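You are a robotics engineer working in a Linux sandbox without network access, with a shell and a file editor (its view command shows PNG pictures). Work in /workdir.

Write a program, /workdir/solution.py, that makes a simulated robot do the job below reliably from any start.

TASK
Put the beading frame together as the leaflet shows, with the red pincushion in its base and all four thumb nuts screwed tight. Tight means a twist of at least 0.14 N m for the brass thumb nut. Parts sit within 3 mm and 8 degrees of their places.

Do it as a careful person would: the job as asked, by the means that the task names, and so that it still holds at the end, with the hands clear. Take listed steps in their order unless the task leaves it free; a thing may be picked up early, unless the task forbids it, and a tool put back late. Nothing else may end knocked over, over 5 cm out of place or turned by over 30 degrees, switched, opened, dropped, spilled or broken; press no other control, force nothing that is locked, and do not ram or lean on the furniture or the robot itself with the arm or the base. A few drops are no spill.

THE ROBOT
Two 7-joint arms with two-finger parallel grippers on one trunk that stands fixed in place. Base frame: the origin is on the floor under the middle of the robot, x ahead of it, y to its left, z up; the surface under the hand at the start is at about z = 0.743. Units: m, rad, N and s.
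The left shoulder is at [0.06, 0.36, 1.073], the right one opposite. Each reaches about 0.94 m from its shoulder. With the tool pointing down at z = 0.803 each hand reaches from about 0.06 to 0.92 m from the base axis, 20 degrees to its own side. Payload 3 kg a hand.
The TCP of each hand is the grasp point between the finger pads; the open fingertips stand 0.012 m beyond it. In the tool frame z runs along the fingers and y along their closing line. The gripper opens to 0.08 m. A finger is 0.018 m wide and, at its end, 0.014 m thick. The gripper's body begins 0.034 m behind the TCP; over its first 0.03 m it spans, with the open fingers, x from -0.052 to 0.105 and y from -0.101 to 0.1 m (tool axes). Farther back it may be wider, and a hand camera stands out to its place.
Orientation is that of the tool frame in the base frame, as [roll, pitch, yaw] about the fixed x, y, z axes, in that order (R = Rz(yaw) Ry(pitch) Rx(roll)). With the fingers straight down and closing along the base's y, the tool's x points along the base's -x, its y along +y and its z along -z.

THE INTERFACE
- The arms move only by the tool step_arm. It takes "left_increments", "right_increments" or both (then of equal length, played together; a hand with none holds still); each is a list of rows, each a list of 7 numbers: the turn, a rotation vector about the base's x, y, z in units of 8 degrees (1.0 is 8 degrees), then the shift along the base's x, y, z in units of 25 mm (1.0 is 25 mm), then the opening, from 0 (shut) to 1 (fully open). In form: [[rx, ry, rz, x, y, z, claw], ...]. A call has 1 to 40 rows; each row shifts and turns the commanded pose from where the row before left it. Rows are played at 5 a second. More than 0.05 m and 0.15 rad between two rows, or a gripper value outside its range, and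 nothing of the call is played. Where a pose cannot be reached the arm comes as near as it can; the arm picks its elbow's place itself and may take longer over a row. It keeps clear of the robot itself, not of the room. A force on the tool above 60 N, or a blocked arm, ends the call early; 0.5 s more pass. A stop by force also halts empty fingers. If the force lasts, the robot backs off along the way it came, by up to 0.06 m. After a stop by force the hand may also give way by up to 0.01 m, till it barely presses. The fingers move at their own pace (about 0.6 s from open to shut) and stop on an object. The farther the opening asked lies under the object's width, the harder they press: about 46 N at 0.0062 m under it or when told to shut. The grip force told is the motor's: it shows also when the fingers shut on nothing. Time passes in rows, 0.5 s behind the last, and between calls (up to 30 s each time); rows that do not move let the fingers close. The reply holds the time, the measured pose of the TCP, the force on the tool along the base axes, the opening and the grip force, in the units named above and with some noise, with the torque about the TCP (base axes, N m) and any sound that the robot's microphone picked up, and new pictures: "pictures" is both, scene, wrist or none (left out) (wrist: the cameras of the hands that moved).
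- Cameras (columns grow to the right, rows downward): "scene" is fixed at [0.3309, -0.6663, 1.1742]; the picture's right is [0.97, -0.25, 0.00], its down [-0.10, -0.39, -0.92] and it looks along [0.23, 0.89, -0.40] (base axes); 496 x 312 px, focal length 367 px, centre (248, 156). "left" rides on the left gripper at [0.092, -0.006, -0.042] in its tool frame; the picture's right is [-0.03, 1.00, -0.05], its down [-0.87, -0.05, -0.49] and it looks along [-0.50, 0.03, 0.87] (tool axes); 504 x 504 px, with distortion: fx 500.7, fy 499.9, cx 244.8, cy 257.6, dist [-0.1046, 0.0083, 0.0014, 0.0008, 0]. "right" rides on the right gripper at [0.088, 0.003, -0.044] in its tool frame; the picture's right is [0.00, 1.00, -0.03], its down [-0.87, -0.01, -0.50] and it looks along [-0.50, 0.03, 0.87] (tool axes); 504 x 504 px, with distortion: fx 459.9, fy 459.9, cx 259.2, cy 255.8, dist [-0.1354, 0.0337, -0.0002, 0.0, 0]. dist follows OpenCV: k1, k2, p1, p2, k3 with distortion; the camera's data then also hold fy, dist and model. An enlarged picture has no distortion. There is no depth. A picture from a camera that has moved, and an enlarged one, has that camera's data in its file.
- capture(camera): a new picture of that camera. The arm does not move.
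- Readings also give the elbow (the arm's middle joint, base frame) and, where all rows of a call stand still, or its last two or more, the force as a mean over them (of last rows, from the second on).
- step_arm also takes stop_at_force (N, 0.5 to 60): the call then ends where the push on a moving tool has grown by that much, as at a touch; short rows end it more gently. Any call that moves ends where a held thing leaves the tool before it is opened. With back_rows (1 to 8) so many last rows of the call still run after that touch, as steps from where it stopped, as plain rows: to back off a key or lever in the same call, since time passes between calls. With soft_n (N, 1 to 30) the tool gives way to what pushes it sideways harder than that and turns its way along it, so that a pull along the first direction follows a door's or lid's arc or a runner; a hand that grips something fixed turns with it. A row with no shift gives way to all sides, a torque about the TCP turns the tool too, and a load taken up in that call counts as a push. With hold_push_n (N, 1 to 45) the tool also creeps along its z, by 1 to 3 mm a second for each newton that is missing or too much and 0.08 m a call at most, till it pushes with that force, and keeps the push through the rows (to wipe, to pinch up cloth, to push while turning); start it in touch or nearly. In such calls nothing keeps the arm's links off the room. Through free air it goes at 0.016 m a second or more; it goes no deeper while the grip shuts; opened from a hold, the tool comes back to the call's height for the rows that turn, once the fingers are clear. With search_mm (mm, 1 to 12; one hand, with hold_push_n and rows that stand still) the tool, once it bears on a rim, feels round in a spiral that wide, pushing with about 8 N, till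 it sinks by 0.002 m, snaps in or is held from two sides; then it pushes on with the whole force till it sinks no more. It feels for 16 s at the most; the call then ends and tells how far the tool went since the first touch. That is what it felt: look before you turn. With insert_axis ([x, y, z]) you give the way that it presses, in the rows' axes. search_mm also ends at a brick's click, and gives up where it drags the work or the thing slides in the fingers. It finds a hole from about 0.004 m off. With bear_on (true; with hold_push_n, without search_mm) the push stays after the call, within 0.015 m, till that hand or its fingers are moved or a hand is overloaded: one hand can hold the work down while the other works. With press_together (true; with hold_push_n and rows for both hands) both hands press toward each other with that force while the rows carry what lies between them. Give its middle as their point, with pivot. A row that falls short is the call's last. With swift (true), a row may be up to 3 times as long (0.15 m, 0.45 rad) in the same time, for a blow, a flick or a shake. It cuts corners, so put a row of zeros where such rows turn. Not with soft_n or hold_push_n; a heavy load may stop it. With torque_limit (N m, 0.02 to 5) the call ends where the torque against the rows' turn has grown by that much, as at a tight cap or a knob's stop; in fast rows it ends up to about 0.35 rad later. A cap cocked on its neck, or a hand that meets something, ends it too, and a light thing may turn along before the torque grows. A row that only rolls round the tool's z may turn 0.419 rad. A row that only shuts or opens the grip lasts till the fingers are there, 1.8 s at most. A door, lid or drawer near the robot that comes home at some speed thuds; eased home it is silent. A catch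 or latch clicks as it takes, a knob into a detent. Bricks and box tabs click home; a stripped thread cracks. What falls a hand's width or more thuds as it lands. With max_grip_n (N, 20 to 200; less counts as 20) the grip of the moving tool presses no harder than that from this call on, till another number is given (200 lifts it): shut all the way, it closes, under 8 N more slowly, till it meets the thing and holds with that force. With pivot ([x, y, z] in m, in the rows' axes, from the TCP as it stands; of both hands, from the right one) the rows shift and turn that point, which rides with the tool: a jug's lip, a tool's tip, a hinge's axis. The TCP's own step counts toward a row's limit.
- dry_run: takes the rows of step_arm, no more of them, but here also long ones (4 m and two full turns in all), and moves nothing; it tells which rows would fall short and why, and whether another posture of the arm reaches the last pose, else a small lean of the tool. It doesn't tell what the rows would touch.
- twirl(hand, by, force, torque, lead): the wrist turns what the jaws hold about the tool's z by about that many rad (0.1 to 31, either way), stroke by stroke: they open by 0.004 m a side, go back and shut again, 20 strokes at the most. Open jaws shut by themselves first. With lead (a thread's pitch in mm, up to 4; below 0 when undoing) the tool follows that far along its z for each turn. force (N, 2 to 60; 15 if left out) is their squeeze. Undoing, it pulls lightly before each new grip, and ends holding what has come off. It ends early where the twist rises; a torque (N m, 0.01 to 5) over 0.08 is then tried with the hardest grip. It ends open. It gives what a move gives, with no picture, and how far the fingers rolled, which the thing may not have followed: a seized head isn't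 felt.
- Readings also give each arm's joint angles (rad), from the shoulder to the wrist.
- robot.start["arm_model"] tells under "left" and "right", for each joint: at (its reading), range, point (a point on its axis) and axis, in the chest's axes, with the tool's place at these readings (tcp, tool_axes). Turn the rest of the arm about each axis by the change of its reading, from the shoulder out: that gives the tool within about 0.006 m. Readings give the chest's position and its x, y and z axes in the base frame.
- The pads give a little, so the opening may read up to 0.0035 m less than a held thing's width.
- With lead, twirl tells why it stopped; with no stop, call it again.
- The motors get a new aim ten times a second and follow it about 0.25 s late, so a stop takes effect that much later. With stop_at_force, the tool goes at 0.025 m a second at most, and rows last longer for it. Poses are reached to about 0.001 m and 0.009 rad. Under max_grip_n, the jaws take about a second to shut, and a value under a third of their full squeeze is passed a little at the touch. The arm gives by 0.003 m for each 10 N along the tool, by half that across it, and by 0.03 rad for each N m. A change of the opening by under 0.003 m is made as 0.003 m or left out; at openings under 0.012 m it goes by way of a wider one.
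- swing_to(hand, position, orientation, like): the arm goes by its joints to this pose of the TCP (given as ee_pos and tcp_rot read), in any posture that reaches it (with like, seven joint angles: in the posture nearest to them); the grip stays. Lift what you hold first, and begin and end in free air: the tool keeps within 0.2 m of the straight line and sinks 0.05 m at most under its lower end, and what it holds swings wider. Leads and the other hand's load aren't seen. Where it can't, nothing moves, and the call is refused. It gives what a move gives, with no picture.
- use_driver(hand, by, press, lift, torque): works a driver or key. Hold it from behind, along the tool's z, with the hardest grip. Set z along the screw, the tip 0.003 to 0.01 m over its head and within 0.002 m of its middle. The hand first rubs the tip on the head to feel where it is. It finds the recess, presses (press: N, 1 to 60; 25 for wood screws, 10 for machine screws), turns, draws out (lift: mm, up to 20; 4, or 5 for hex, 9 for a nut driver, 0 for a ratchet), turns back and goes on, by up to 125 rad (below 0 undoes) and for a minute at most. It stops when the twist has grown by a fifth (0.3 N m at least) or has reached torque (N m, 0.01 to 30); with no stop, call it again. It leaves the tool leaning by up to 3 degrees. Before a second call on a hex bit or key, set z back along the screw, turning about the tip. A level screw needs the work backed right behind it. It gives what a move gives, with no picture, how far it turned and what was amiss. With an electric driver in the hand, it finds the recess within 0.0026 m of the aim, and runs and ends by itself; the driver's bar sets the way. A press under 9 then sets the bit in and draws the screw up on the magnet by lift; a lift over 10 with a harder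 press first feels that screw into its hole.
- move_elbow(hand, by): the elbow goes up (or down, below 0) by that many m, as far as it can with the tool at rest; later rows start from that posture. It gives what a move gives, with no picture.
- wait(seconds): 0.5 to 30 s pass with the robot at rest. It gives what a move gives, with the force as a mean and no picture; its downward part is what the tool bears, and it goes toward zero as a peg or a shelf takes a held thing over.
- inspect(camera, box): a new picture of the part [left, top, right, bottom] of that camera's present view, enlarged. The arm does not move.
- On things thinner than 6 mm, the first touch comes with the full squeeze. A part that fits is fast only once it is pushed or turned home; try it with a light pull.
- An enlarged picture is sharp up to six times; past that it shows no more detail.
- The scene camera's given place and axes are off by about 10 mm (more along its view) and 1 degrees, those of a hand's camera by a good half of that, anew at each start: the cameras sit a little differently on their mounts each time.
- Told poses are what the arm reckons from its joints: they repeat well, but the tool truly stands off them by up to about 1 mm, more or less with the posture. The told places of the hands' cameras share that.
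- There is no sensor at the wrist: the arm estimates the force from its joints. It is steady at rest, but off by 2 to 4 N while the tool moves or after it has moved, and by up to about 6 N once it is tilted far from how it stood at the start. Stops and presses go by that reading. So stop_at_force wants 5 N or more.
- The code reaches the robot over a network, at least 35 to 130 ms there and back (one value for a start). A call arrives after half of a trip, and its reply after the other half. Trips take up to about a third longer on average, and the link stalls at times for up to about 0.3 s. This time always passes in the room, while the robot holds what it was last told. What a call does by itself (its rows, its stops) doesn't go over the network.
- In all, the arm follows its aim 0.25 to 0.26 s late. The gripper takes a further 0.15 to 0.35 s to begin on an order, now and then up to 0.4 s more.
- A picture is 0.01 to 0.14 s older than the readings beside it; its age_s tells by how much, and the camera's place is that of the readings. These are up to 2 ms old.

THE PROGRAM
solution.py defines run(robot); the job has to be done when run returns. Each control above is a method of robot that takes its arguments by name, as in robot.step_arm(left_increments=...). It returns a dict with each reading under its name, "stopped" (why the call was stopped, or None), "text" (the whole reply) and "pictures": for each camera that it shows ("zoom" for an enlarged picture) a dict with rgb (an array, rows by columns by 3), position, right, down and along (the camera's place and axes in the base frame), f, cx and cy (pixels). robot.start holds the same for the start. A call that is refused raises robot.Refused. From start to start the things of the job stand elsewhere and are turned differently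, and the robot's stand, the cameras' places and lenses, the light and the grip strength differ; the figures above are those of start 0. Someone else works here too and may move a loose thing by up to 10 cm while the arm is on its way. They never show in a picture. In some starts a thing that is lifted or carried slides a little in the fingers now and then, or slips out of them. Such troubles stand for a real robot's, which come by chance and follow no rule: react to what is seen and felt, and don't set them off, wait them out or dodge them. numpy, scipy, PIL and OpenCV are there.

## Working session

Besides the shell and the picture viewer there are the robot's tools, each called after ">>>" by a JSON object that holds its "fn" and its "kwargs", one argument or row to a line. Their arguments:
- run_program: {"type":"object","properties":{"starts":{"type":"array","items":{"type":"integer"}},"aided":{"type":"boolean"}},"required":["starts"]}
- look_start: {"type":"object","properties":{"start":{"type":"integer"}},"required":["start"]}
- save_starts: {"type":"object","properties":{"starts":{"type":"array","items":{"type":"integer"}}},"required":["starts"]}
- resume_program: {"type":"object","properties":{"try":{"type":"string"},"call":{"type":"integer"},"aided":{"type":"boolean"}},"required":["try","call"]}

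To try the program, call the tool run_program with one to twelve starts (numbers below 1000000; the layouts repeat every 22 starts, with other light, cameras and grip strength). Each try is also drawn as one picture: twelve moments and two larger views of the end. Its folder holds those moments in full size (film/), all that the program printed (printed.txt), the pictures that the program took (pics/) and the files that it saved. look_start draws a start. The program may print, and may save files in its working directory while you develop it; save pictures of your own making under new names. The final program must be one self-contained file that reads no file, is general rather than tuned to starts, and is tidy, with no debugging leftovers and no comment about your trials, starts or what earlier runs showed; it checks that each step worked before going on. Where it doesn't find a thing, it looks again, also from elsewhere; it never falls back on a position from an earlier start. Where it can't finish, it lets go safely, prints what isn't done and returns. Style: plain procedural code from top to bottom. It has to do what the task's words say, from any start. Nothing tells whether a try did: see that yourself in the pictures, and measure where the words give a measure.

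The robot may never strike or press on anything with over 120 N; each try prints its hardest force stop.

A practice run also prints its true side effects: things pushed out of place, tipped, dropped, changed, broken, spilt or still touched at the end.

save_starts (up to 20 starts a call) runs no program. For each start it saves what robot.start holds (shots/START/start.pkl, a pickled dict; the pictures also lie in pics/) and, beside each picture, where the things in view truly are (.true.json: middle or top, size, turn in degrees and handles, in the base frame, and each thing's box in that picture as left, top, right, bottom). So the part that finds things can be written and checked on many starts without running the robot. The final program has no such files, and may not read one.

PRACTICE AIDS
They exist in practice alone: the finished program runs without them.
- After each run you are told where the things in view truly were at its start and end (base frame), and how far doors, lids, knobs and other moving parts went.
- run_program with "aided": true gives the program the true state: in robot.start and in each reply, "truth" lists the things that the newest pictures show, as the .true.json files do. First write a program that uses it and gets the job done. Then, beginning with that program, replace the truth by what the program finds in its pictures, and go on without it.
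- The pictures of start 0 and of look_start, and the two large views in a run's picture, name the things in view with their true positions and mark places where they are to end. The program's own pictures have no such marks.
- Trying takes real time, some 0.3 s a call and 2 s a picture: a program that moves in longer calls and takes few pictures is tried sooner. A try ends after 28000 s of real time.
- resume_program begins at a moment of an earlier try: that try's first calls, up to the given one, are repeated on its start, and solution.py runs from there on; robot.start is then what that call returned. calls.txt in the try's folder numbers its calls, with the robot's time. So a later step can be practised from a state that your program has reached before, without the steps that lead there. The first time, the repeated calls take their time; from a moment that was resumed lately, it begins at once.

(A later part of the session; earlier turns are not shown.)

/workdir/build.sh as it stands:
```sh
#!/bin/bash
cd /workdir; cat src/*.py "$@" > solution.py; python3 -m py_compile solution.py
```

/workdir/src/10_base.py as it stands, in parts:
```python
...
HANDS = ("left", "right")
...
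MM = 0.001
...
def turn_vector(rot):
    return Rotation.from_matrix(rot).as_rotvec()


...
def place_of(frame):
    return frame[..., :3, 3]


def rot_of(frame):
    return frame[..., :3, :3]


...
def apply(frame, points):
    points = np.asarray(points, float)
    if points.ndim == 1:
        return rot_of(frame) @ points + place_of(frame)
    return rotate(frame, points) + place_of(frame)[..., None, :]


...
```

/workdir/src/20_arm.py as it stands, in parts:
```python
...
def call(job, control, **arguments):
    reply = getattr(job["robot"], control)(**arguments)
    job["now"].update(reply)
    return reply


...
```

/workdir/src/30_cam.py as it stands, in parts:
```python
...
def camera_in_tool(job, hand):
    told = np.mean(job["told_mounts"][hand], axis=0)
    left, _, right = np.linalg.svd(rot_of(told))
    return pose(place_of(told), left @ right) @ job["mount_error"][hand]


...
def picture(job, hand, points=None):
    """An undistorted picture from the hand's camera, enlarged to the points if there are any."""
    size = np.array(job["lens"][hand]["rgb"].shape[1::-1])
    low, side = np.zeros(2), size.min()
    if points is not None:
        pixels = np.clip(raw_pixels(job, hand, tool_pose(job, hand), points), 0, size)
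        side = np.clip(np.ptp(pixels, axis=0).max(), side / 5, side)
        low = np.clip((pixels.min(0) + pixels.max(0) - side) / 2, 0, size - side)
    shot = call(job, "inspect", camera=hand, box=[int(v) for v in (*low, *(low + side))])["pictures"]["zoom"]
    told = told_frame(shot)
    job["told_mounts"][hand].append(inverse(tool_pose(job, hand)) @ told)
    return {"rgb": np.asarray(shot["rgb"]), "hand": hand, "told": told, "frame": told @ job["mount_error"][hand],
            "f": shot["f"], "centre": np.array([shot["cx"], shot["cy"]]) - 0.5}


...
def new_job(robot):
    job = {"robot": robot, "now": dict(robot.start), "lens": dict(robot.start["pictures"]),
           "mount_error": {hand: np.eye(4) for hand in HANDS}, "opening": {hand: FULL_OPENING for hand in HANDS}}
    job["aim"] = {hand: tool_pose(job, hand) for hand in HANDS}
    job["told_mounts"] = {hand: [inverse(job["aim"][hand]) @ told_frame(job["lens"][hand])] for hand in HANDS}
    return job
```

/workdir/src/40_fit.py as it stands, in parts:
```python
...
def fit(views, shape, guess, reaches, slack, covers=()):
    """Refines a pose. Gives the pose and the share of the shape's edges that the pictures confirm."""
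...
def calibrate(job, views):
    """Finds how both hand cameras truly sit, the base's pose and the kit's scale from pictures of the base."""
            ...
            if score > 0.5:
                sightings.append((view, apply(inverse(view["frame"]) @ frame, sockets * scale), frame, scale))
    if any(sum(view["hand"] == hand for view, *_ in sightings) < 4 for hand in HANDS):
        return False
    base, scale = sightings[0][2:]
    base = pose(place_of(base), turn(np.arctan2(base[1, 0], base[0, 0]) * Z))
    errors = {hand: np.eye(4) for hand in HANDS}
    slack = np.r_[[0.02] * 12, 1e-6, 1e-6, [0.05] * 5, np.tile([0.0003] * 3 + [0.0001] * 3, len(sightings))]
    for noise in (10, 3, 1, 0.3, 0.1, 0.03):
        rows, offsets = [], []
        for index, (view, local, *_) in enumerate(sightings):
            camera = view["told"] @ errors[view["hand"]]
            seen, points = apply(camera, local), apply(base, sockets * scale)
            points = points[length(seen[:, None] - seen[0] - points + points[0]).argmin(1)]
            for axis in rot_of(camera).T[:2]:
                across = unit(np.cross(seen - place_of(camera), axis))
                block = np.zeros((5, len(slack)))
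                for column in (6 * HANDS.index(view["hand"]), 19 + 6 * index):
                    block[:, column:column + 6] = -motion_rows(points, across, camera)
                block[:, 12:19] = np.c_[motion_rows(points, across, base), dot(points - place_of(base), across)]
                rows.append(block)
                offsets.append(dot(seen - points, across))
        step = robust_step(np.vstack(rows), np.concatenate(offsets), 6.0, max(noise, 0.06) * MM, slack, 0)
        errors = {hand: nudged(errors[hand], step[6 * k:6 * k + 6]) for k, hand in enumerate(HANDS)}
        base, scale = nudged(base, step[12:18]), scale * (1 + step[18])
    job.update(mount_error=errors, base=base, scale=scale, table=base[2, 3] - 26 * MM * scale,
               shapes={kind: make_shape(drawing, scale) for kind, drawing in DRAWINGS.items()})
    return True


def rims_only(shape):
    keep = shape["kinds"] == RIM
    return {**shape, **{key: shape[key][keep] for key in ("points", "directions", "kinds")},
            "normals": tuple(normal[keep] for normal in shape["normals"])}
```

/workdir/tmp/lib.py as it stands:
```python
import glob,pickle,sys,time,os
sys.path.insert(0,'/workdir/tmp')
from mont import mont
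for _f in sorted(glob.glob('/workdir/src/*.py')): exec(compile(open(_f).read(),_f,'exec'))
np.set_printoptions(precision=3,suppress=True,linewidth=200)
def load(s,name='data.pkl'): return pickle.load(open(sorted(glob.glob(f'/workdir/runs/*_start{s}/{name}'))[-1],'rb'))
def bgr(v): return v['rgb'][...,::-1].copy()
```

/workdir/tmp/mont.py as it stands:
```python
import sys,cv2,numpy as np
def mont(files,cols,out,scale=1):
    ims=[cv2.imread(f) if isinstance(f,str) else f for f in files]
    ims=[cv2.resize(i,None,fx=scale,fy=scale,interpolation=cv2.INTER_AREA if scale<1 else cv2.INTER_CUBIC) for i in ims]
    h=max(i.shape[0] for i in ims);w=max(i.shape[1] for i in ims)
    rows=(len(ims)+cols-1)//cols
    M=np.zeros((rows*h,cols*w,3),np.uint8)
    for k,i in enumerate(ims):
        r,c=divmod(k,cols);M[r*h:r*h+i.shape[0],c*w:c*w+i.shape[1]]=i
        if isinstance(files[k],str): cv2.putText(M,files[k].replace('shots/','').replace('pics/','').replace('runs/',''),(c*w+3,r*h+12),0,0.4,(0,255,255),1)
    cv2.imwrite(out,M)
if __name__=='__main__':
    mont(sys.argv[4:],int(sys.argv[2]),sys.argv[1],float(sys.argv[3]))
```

>>> {"fn": "run_program", "kwargs": {
  "starts": [21,9],
  "aided": true
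}}

```text
start 21: the program ran to its end; ended at 124 s after 94 calls; force stops 0; side effects: none; picture: runs/009_start21/film.png
truly, at the start (base frame, m): red pincushion middle [0.531, -0.137, 0.762], turned 78.0 degrees; frame leg middle [0.749, -0.101, 0.794], turned 88.0 degrees; frame leg middle [0.747, -0.154, 0.794], turned -14.0 degrees; frame leg middle [0.695, -0.099, 0.794], turned 83.0 degrees; frame leg middle [0.694, -0.153, 0.794], turned 88.0 degrees; side slat middle [0.725, 0.334, 0.764], turned 110.0 degrees; taped roller middle [0.688, 0.431, 0.77], turned -163.0 degrees; side slat middle [0.718, 0.389, 0.764], turned 111.0 degrees; taped roller middle [0.662, 0.466, 0.77], turned -159.0 degrees; brass thumb nut middle [0.713, -0.323, 0.746], turned -170.0 degrees; brass thumb nut middle [0.641, -0.193, 0.746], turned 104.0 degrees; brass thumb nut middle [0.534, -0.009, 0.746], turned -167.0 degrees; brass thumb nut middle [0.525, -0.063, 0.746], turned 1.0 degrees; purple flower trim middle [0.56, -0.392, 0.76], turned -62.0 degrees; beading frame base middle [0.663, 0.13, 0.752], turned -136.0 degrees; pink flower trim middle [0.623, -0.402, 0.76], turned -25.0 degrees
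truly, at the end (base frame, m): red pincushion middle [0.531, -0.137, 0.762], turned 78.0 degrees; frame leg middle [0.749, -0.101, 0.794], turned 88.0 degrees; frame leg middle [0.747, -0.154, 0.794], turned -14.0 degrees; frame leg middle [0.695, -0.099, 0.794], turned 83.0 degrees; frame leg middle [0.694, -0.153, 0.794], turned 88.0 degrees; side slat middle [0.725, 0.334, 0.764], turned 110.0 degrees; taped roller middle [0.688, 0.431, 0.77], turned -163.0 degrees; side slat middle [0.718, 0.389, 0.764], turned 111.0 degrees; taped roller middle [0.662, 0.466, 0.77], turned -159.0 degrees; brass thumb nut middle [0.713, -0.323, 0.746], turned -170.0 degrees; brass thumb nut middle [0.641, -0.193, 0.746], turned 104.0 degrees; brass thumb nut middle [0.534, -0.009, 0.746], turned -167.0 degrees; brass thumb nut middle [0.525, -0.063, 0.746], turned 1.0 degrees; pink flower trim middle [0.623, -0.402, 0.76], turned -25.0 degrees; pink flower trim middle [0.678, -0.447, 0.76], turned 49.0 degrees; nut board middle [0.601, -0.276, 0.744], turned -108.0 degrees
True 14

start 9: the program ran to its end; ended at 157 s after 97 calls; force stops 0; side effects: none; picture: runs/009_start9/film.png
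truly, at the start (base frame, m): red pincushion middle [0.871, 0.199, 0.77], turned 5.0 degrees; frame leg middle [0.687, 0.154, 0.801], turned 33.0 degrees; frame leg middle [0.715, 0.109, 0.801], turned 40.0 degrees; frame leg middle [0.641, 0.126, 0.801], turned 19.0 degrees; frame leg middle [0.67, 0.081, 0.801], turned 122.0 degrees; side slat middle [0.523, 0.505, 0.771], turned -84.0 degrees; taped roller middle [0.518, 0.591, 0.777], turned -173.0 degrees; side slat middle [0.529, 0.548, 0.771], turned 100.0 degrees; taped roller middle [0.527, 0.643, 0.777], turned -173.0 degrees; brass thumb nut middle [0.607, -0.024, 0.753], turned 109.0 degrees; brass thumb nut middle [0.712, -0.065, 0.763], turned -126.0 degrees; brass thumb nut middle [0.615, -0.102, 0.753], turned -152.0 degrees; brass thumb nut middle [0.801, -0.037, 0.753], turned -147.0 degrees; purple flower trim middle [0.677, -0.183, 0.768], turned -43.0 degrees; nut board middle [0.703, -0.056, 0.751], turned -83.0 degrees; pink flower trim middle [0.689, -0.254, 0.768], turned -80.0 degrees
truly, at the end (base frame, m): red pincushion middle [0.871, 0.199, 0.77], turned 5.0 degrees; frame leg middle [0.687, 0.154, 0.801], turned 33.0 degrees; frame leg middle [0.715, 0.109, 0.801], turned 40.0 degrees; frame leg middle [0.641, 0.126, 0.801], turned 19.0 degrees; frame leg middle [0.67, 0.081, 0.801], turned 122.0 degrees; side slat middle [0.523, 0.505, 0.771], turned -84.0 degrees; taped roller middle [0.518, 0.591, 0.777], turned -173.0 degrees; side slat middle [0.529, 0.548, 0.771], turned 100.0 degrees; brass thumb nut middle [0.607, -0.024, 0.753], turned 109.0 degrees; brass thumb nut middle [0.712, -0.065, 0.763], turned -126.0 degrees; brass thumb nut middle [0.615, -0.102, 0.753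], turned -152.0 degrees; brass thumb nut middle [0.801, -0.037, 0.753], turned -147.0 degrees; nut board middle [0.703, -0.056, 0.751], turned -83.0 degrees; leg block middle [0.648, 0.099, 0.756], turned -58.0 degrees; purple flower trim middle [0.677, -0.183, 0.768], turned -43.0 degrees; pink flower trim middle [0.744, -0.171, 0.768], turned -6.0 degrees
True 14
```

```bash
cd /workdir; cat > tmp/c2.py <<'E'
import sys;sys.path.insert(0,'/workdir/tmp')
from lib import *
for s in map(int,sys.argv[1:]):
    d=load(s);job=d['job']
    print(s,place_of(job['base'])*1e3,job['scale'],job['table'],d['truth']['red pincushion'][0]['foot_top_z'],d['truth']['taped roller'][0]['size'][0]/job['scale'])
    for h in HANDS: print(h,place_of(job['mount_error'][h])*1e3,turn_vector(rot_of(job['mount_error'][h]))*1e3,np.std([place_of(m) for m in job['told_mounts'][h]],0)*1e3)
    sh=rims_only(job['shapes']['base'])
    for v in d['cal']+d['survey']: v['frame']=v['told']@job['mount_error'][v['hand']]
    out=[]
    for v in d['cal']+d['survey']:
        f,sc=fit([v],sh,job['base'],(2,1,1),[1e-6,1e-6,.1,.1,.1,1e-6])
        if sc>.3: out.append(f"{v['hand'][0]} f{v['f']:.0f} {(place_of(f)-place_of(job['base']))[:2].round(5)*1e3} {sc:.2f}")
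    print('; '.join(out))
    # jackknife of the near-field point
    P=[]
    for i in range(len(d['cal'])):
        j=dict(job);calibrate(j,d['cal'][:i]+d['cal'][i+1:]);h=d['cal'][i]['hand']
        P.append(rot_of(camera_in_tool(job,h))@(apply(j['mount_error'][h],[0,.03,.12])-apply(job['mount_error'][h],[0,.03,.12]))*1e3)
    print(np.array(P).T.round(2))
mont([bgr(v) for s in (21,9) for n in load(s)['near'] for v in n[2]],6,'tmp/m1.png',.5)
E
python3 tmp/c2.py 21 9
```

```text
21 [662.498 129.207 764.69 ] 0.9631643337104173 0.739647701786663 [0.739, 0.786] 0.2294520179631624
left [ 3.693  3.728 -6.038] [ 0.897  6.214 -2.105] [0.244 0.376 0.358]
right [ 0.69   2.239 -3.902] [ 3.521  7.954 -1.045] [0.43  0.519 0.231]
r f664 [-0.13  0.05] 0.89; r f854 [-0.21  0.19] 0.87; r f627 [-0.07  0.21] 0.86; r f694 [ 0.17 -0.03] 0.83; r f737 [0.18 0.05] 0.88; r f849 [-0.26  0.16] 0.87; r f616 [-0.3  -0.01] 0.89; l f643 [ 0.31 -0.4 ] 0.90; l f851 [ 0.34 -0.05] 0.90; l f617 [ 0.67 -0.  ] 0.85; l f688 [0.08 0.05] 0.87; l f645 [ 0.69 -0.48] 0.85; l f833 [0.55 0.6 ] 0.87; l f615 [ 0.28 -0.24] 0.89; l f402 [-0.16  0.23] 0.92; l f402 [-0.14  0.17] 0.91; l f402 [0.37 0.1 ] 0.92; l f402 [ 0.11 -0.36] 0.92; l f402 [0.63 0.27] 0.84; l f402 [ 0.31 -0.43] 0.93; l f402 [ 0.97 -0.4 ] 0.94; r f378 [-0.33  0.16] 0.83; r f378 [0.28 0.82] 0.68; r f378 [-0.31  0.35] 0.86; r f378 [-0.01  0.79] 0.83; r f378 [-0.06  0.39] 0.85
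[[-0.13  0.07  0.1   0.14 -0.09  0.1  -0.02  0.04  0.51  0.12 -0.   -0.24 -0.04 -0.11]
 [-0.06 -0.1  -0.1  -0.12 -0.01  0.04 -0.02 -0.21 -0.28  0.28 -0.26 -0.05 -0.24  0.24]
 [ 0.17 -0.49  0.07 -0.03  0.18 -0.12 -0.08  0.24  0.68 -0.19 -0.09  0.28  0.1   0.1 ]]
9 [668.177 345.729 772.255] 0.9523447611370504 0.7474944035499389 [0.747, 0.792] 0.22995873861743654
left [-0.02   3.098  1.608] [-0.14  -1.991 -9.034] [0.313 0.3   0.271]
right [12.584 -4.114 -3.214] [12.792 -0.277 -5.615] [0.334 0.355 0.291]
r f629 [-0.19  0.13] 0.87; r f873 [-1.62  0.  ] 0.90; r f631 [-0.19  0.26] 0.86; r f689 [ 0.03 -0.24] 0.85; r f691 [-0.02 -0.2 ] 0.85; r f762 [-0.54 -0.75] 0.90; r f686 [-0.25  0.03] 0.86; l f612 [0.65 0.43] 0.80; l f858 [0.11 0.24] 0.77; l f619 [ 0.85 -0.23] 0.75; l f723 [0.17 0.11] 0.71; l f610 [0.15 0.05] 0.72; l f940 [0.61 0.18] 0.79; l f639 [ 0.7  -0.42] 0.81; l f445 [-2.15  1.37] 0.83; l f445 [-1.5   0.45] 0.81; l f445 [-0.81  1.21] 0.81; l f445 [-0.06  0.5 ] 0.79; l f445 [0.08 1.35] 0.79; l f445 [0.73 0.06] 0.79; l f445 [0.97 1.52] 0.79; l f445 [ 1.62 -0.26] 0.81; r f364 [-3.87 -0.28] 0.92; r f364 [-4.01  1.57] 0.90
[[ 0.72  0.75  0.6   0.94  1.36  4.08 -0.41 -0.68  1.04 -1.13  1.06 -1.51 -1.46  0.16]
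 [-0.3   1.91 -0.24 -0.02  0.08 -0.35  0.26 -0.21  0.15  0.76  1.1   0.99  0.81 -0.6 ]
 [-1.02 -1.02 -1.02 -1.28 -1.44 -0.51  1.18 -0.83  0.36  0.65  1.24  2.38  0.44 -0.98]]
```

View /workdir/tmp/m1.png

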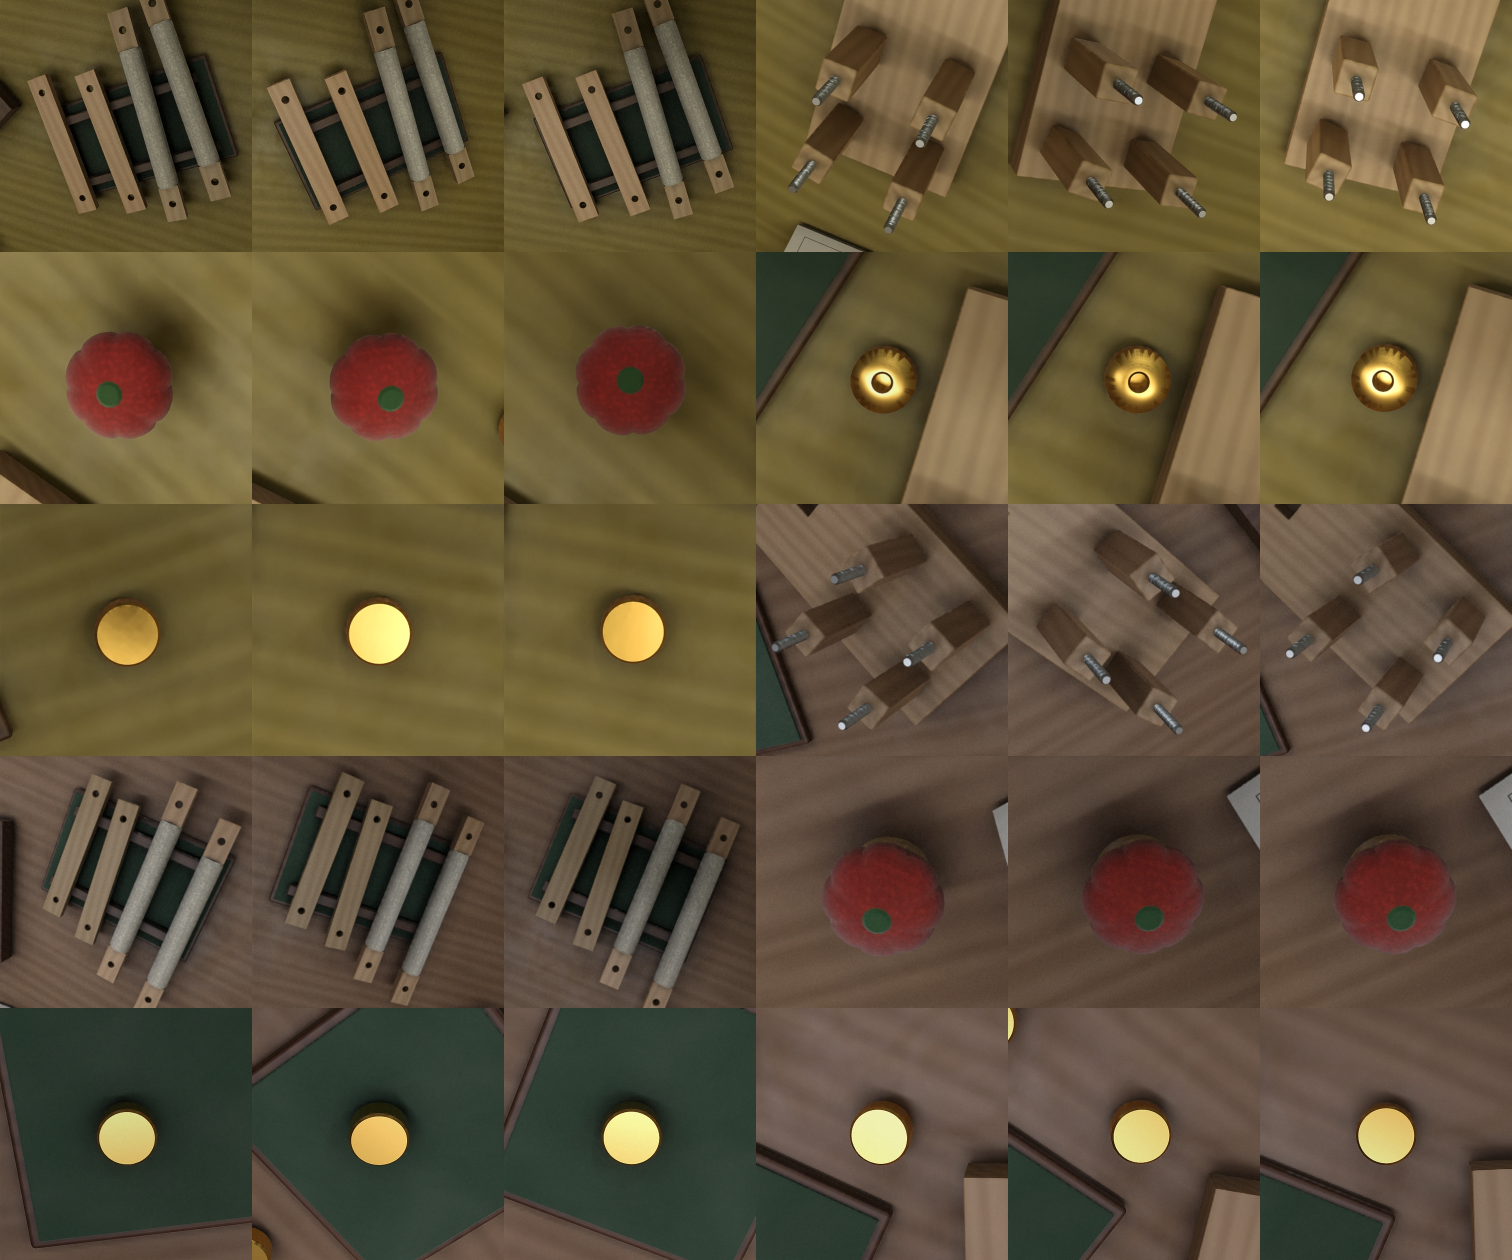

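```bash
cd /workdir; python3 - <<'E'
def sub(f,a,b):
    s=open(f).read();assert s.count(a)==1,(f,a,s.count(a));open(f,'w').write(s.replace(a,b))
sub('src/20_arm.py','''    job["now"].update(reply)
''','''    job["now"].update(reply)
    job["at_rest"] = control in ("wait", "inspect")
''')
sub('src/30_cam.py','''    size = np.array(job["lens"]''','''    if not job["at_rest"]:
        call(job, "wait", seconds=0.8)
    size = np.array(job["lens"]''')
sub('src/30_cam.py','''"lens": dict(robot.start["pictures"]),''','''"lens": dict(robot.start["pictures"]), "at_rest": True,''')
sub('src/40_fit.py','for noise in (10, 3, 1, 0.3, 0.1, 0.03):','for noise in (20, 5, 2, 1, 1):')
sub('src/40_fit.py','6.0, max(noise, 0.06) * MM, slack, 0)','2000.0, noise * MM, slack, 0)')
E
cat > tmp/ed.py <<'E'
def sub(f,a,b):
    f='/workdir/'+f if not f.startswith('/') else f
    s=open(f).read();assert s.count(a)==1,(f,a,s.count(a));open(f,'w').write(s.replace(a,b))
def subfn(f,name,new):
    import re
    f='/workdir/'+f
    s=open(f).read();m=re.search(r'^def '+name+r'\(.*?(?=^\S|\Z)',s,re.S|re.M);assert m,name
    open(f,'w').write(s[:m.start()]+(new.strip('\n')+'\n\n\n' if new.strip() else '')+s[m.end():])
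E
./build.sh dev/collect.py
```

```text
(no output)
```

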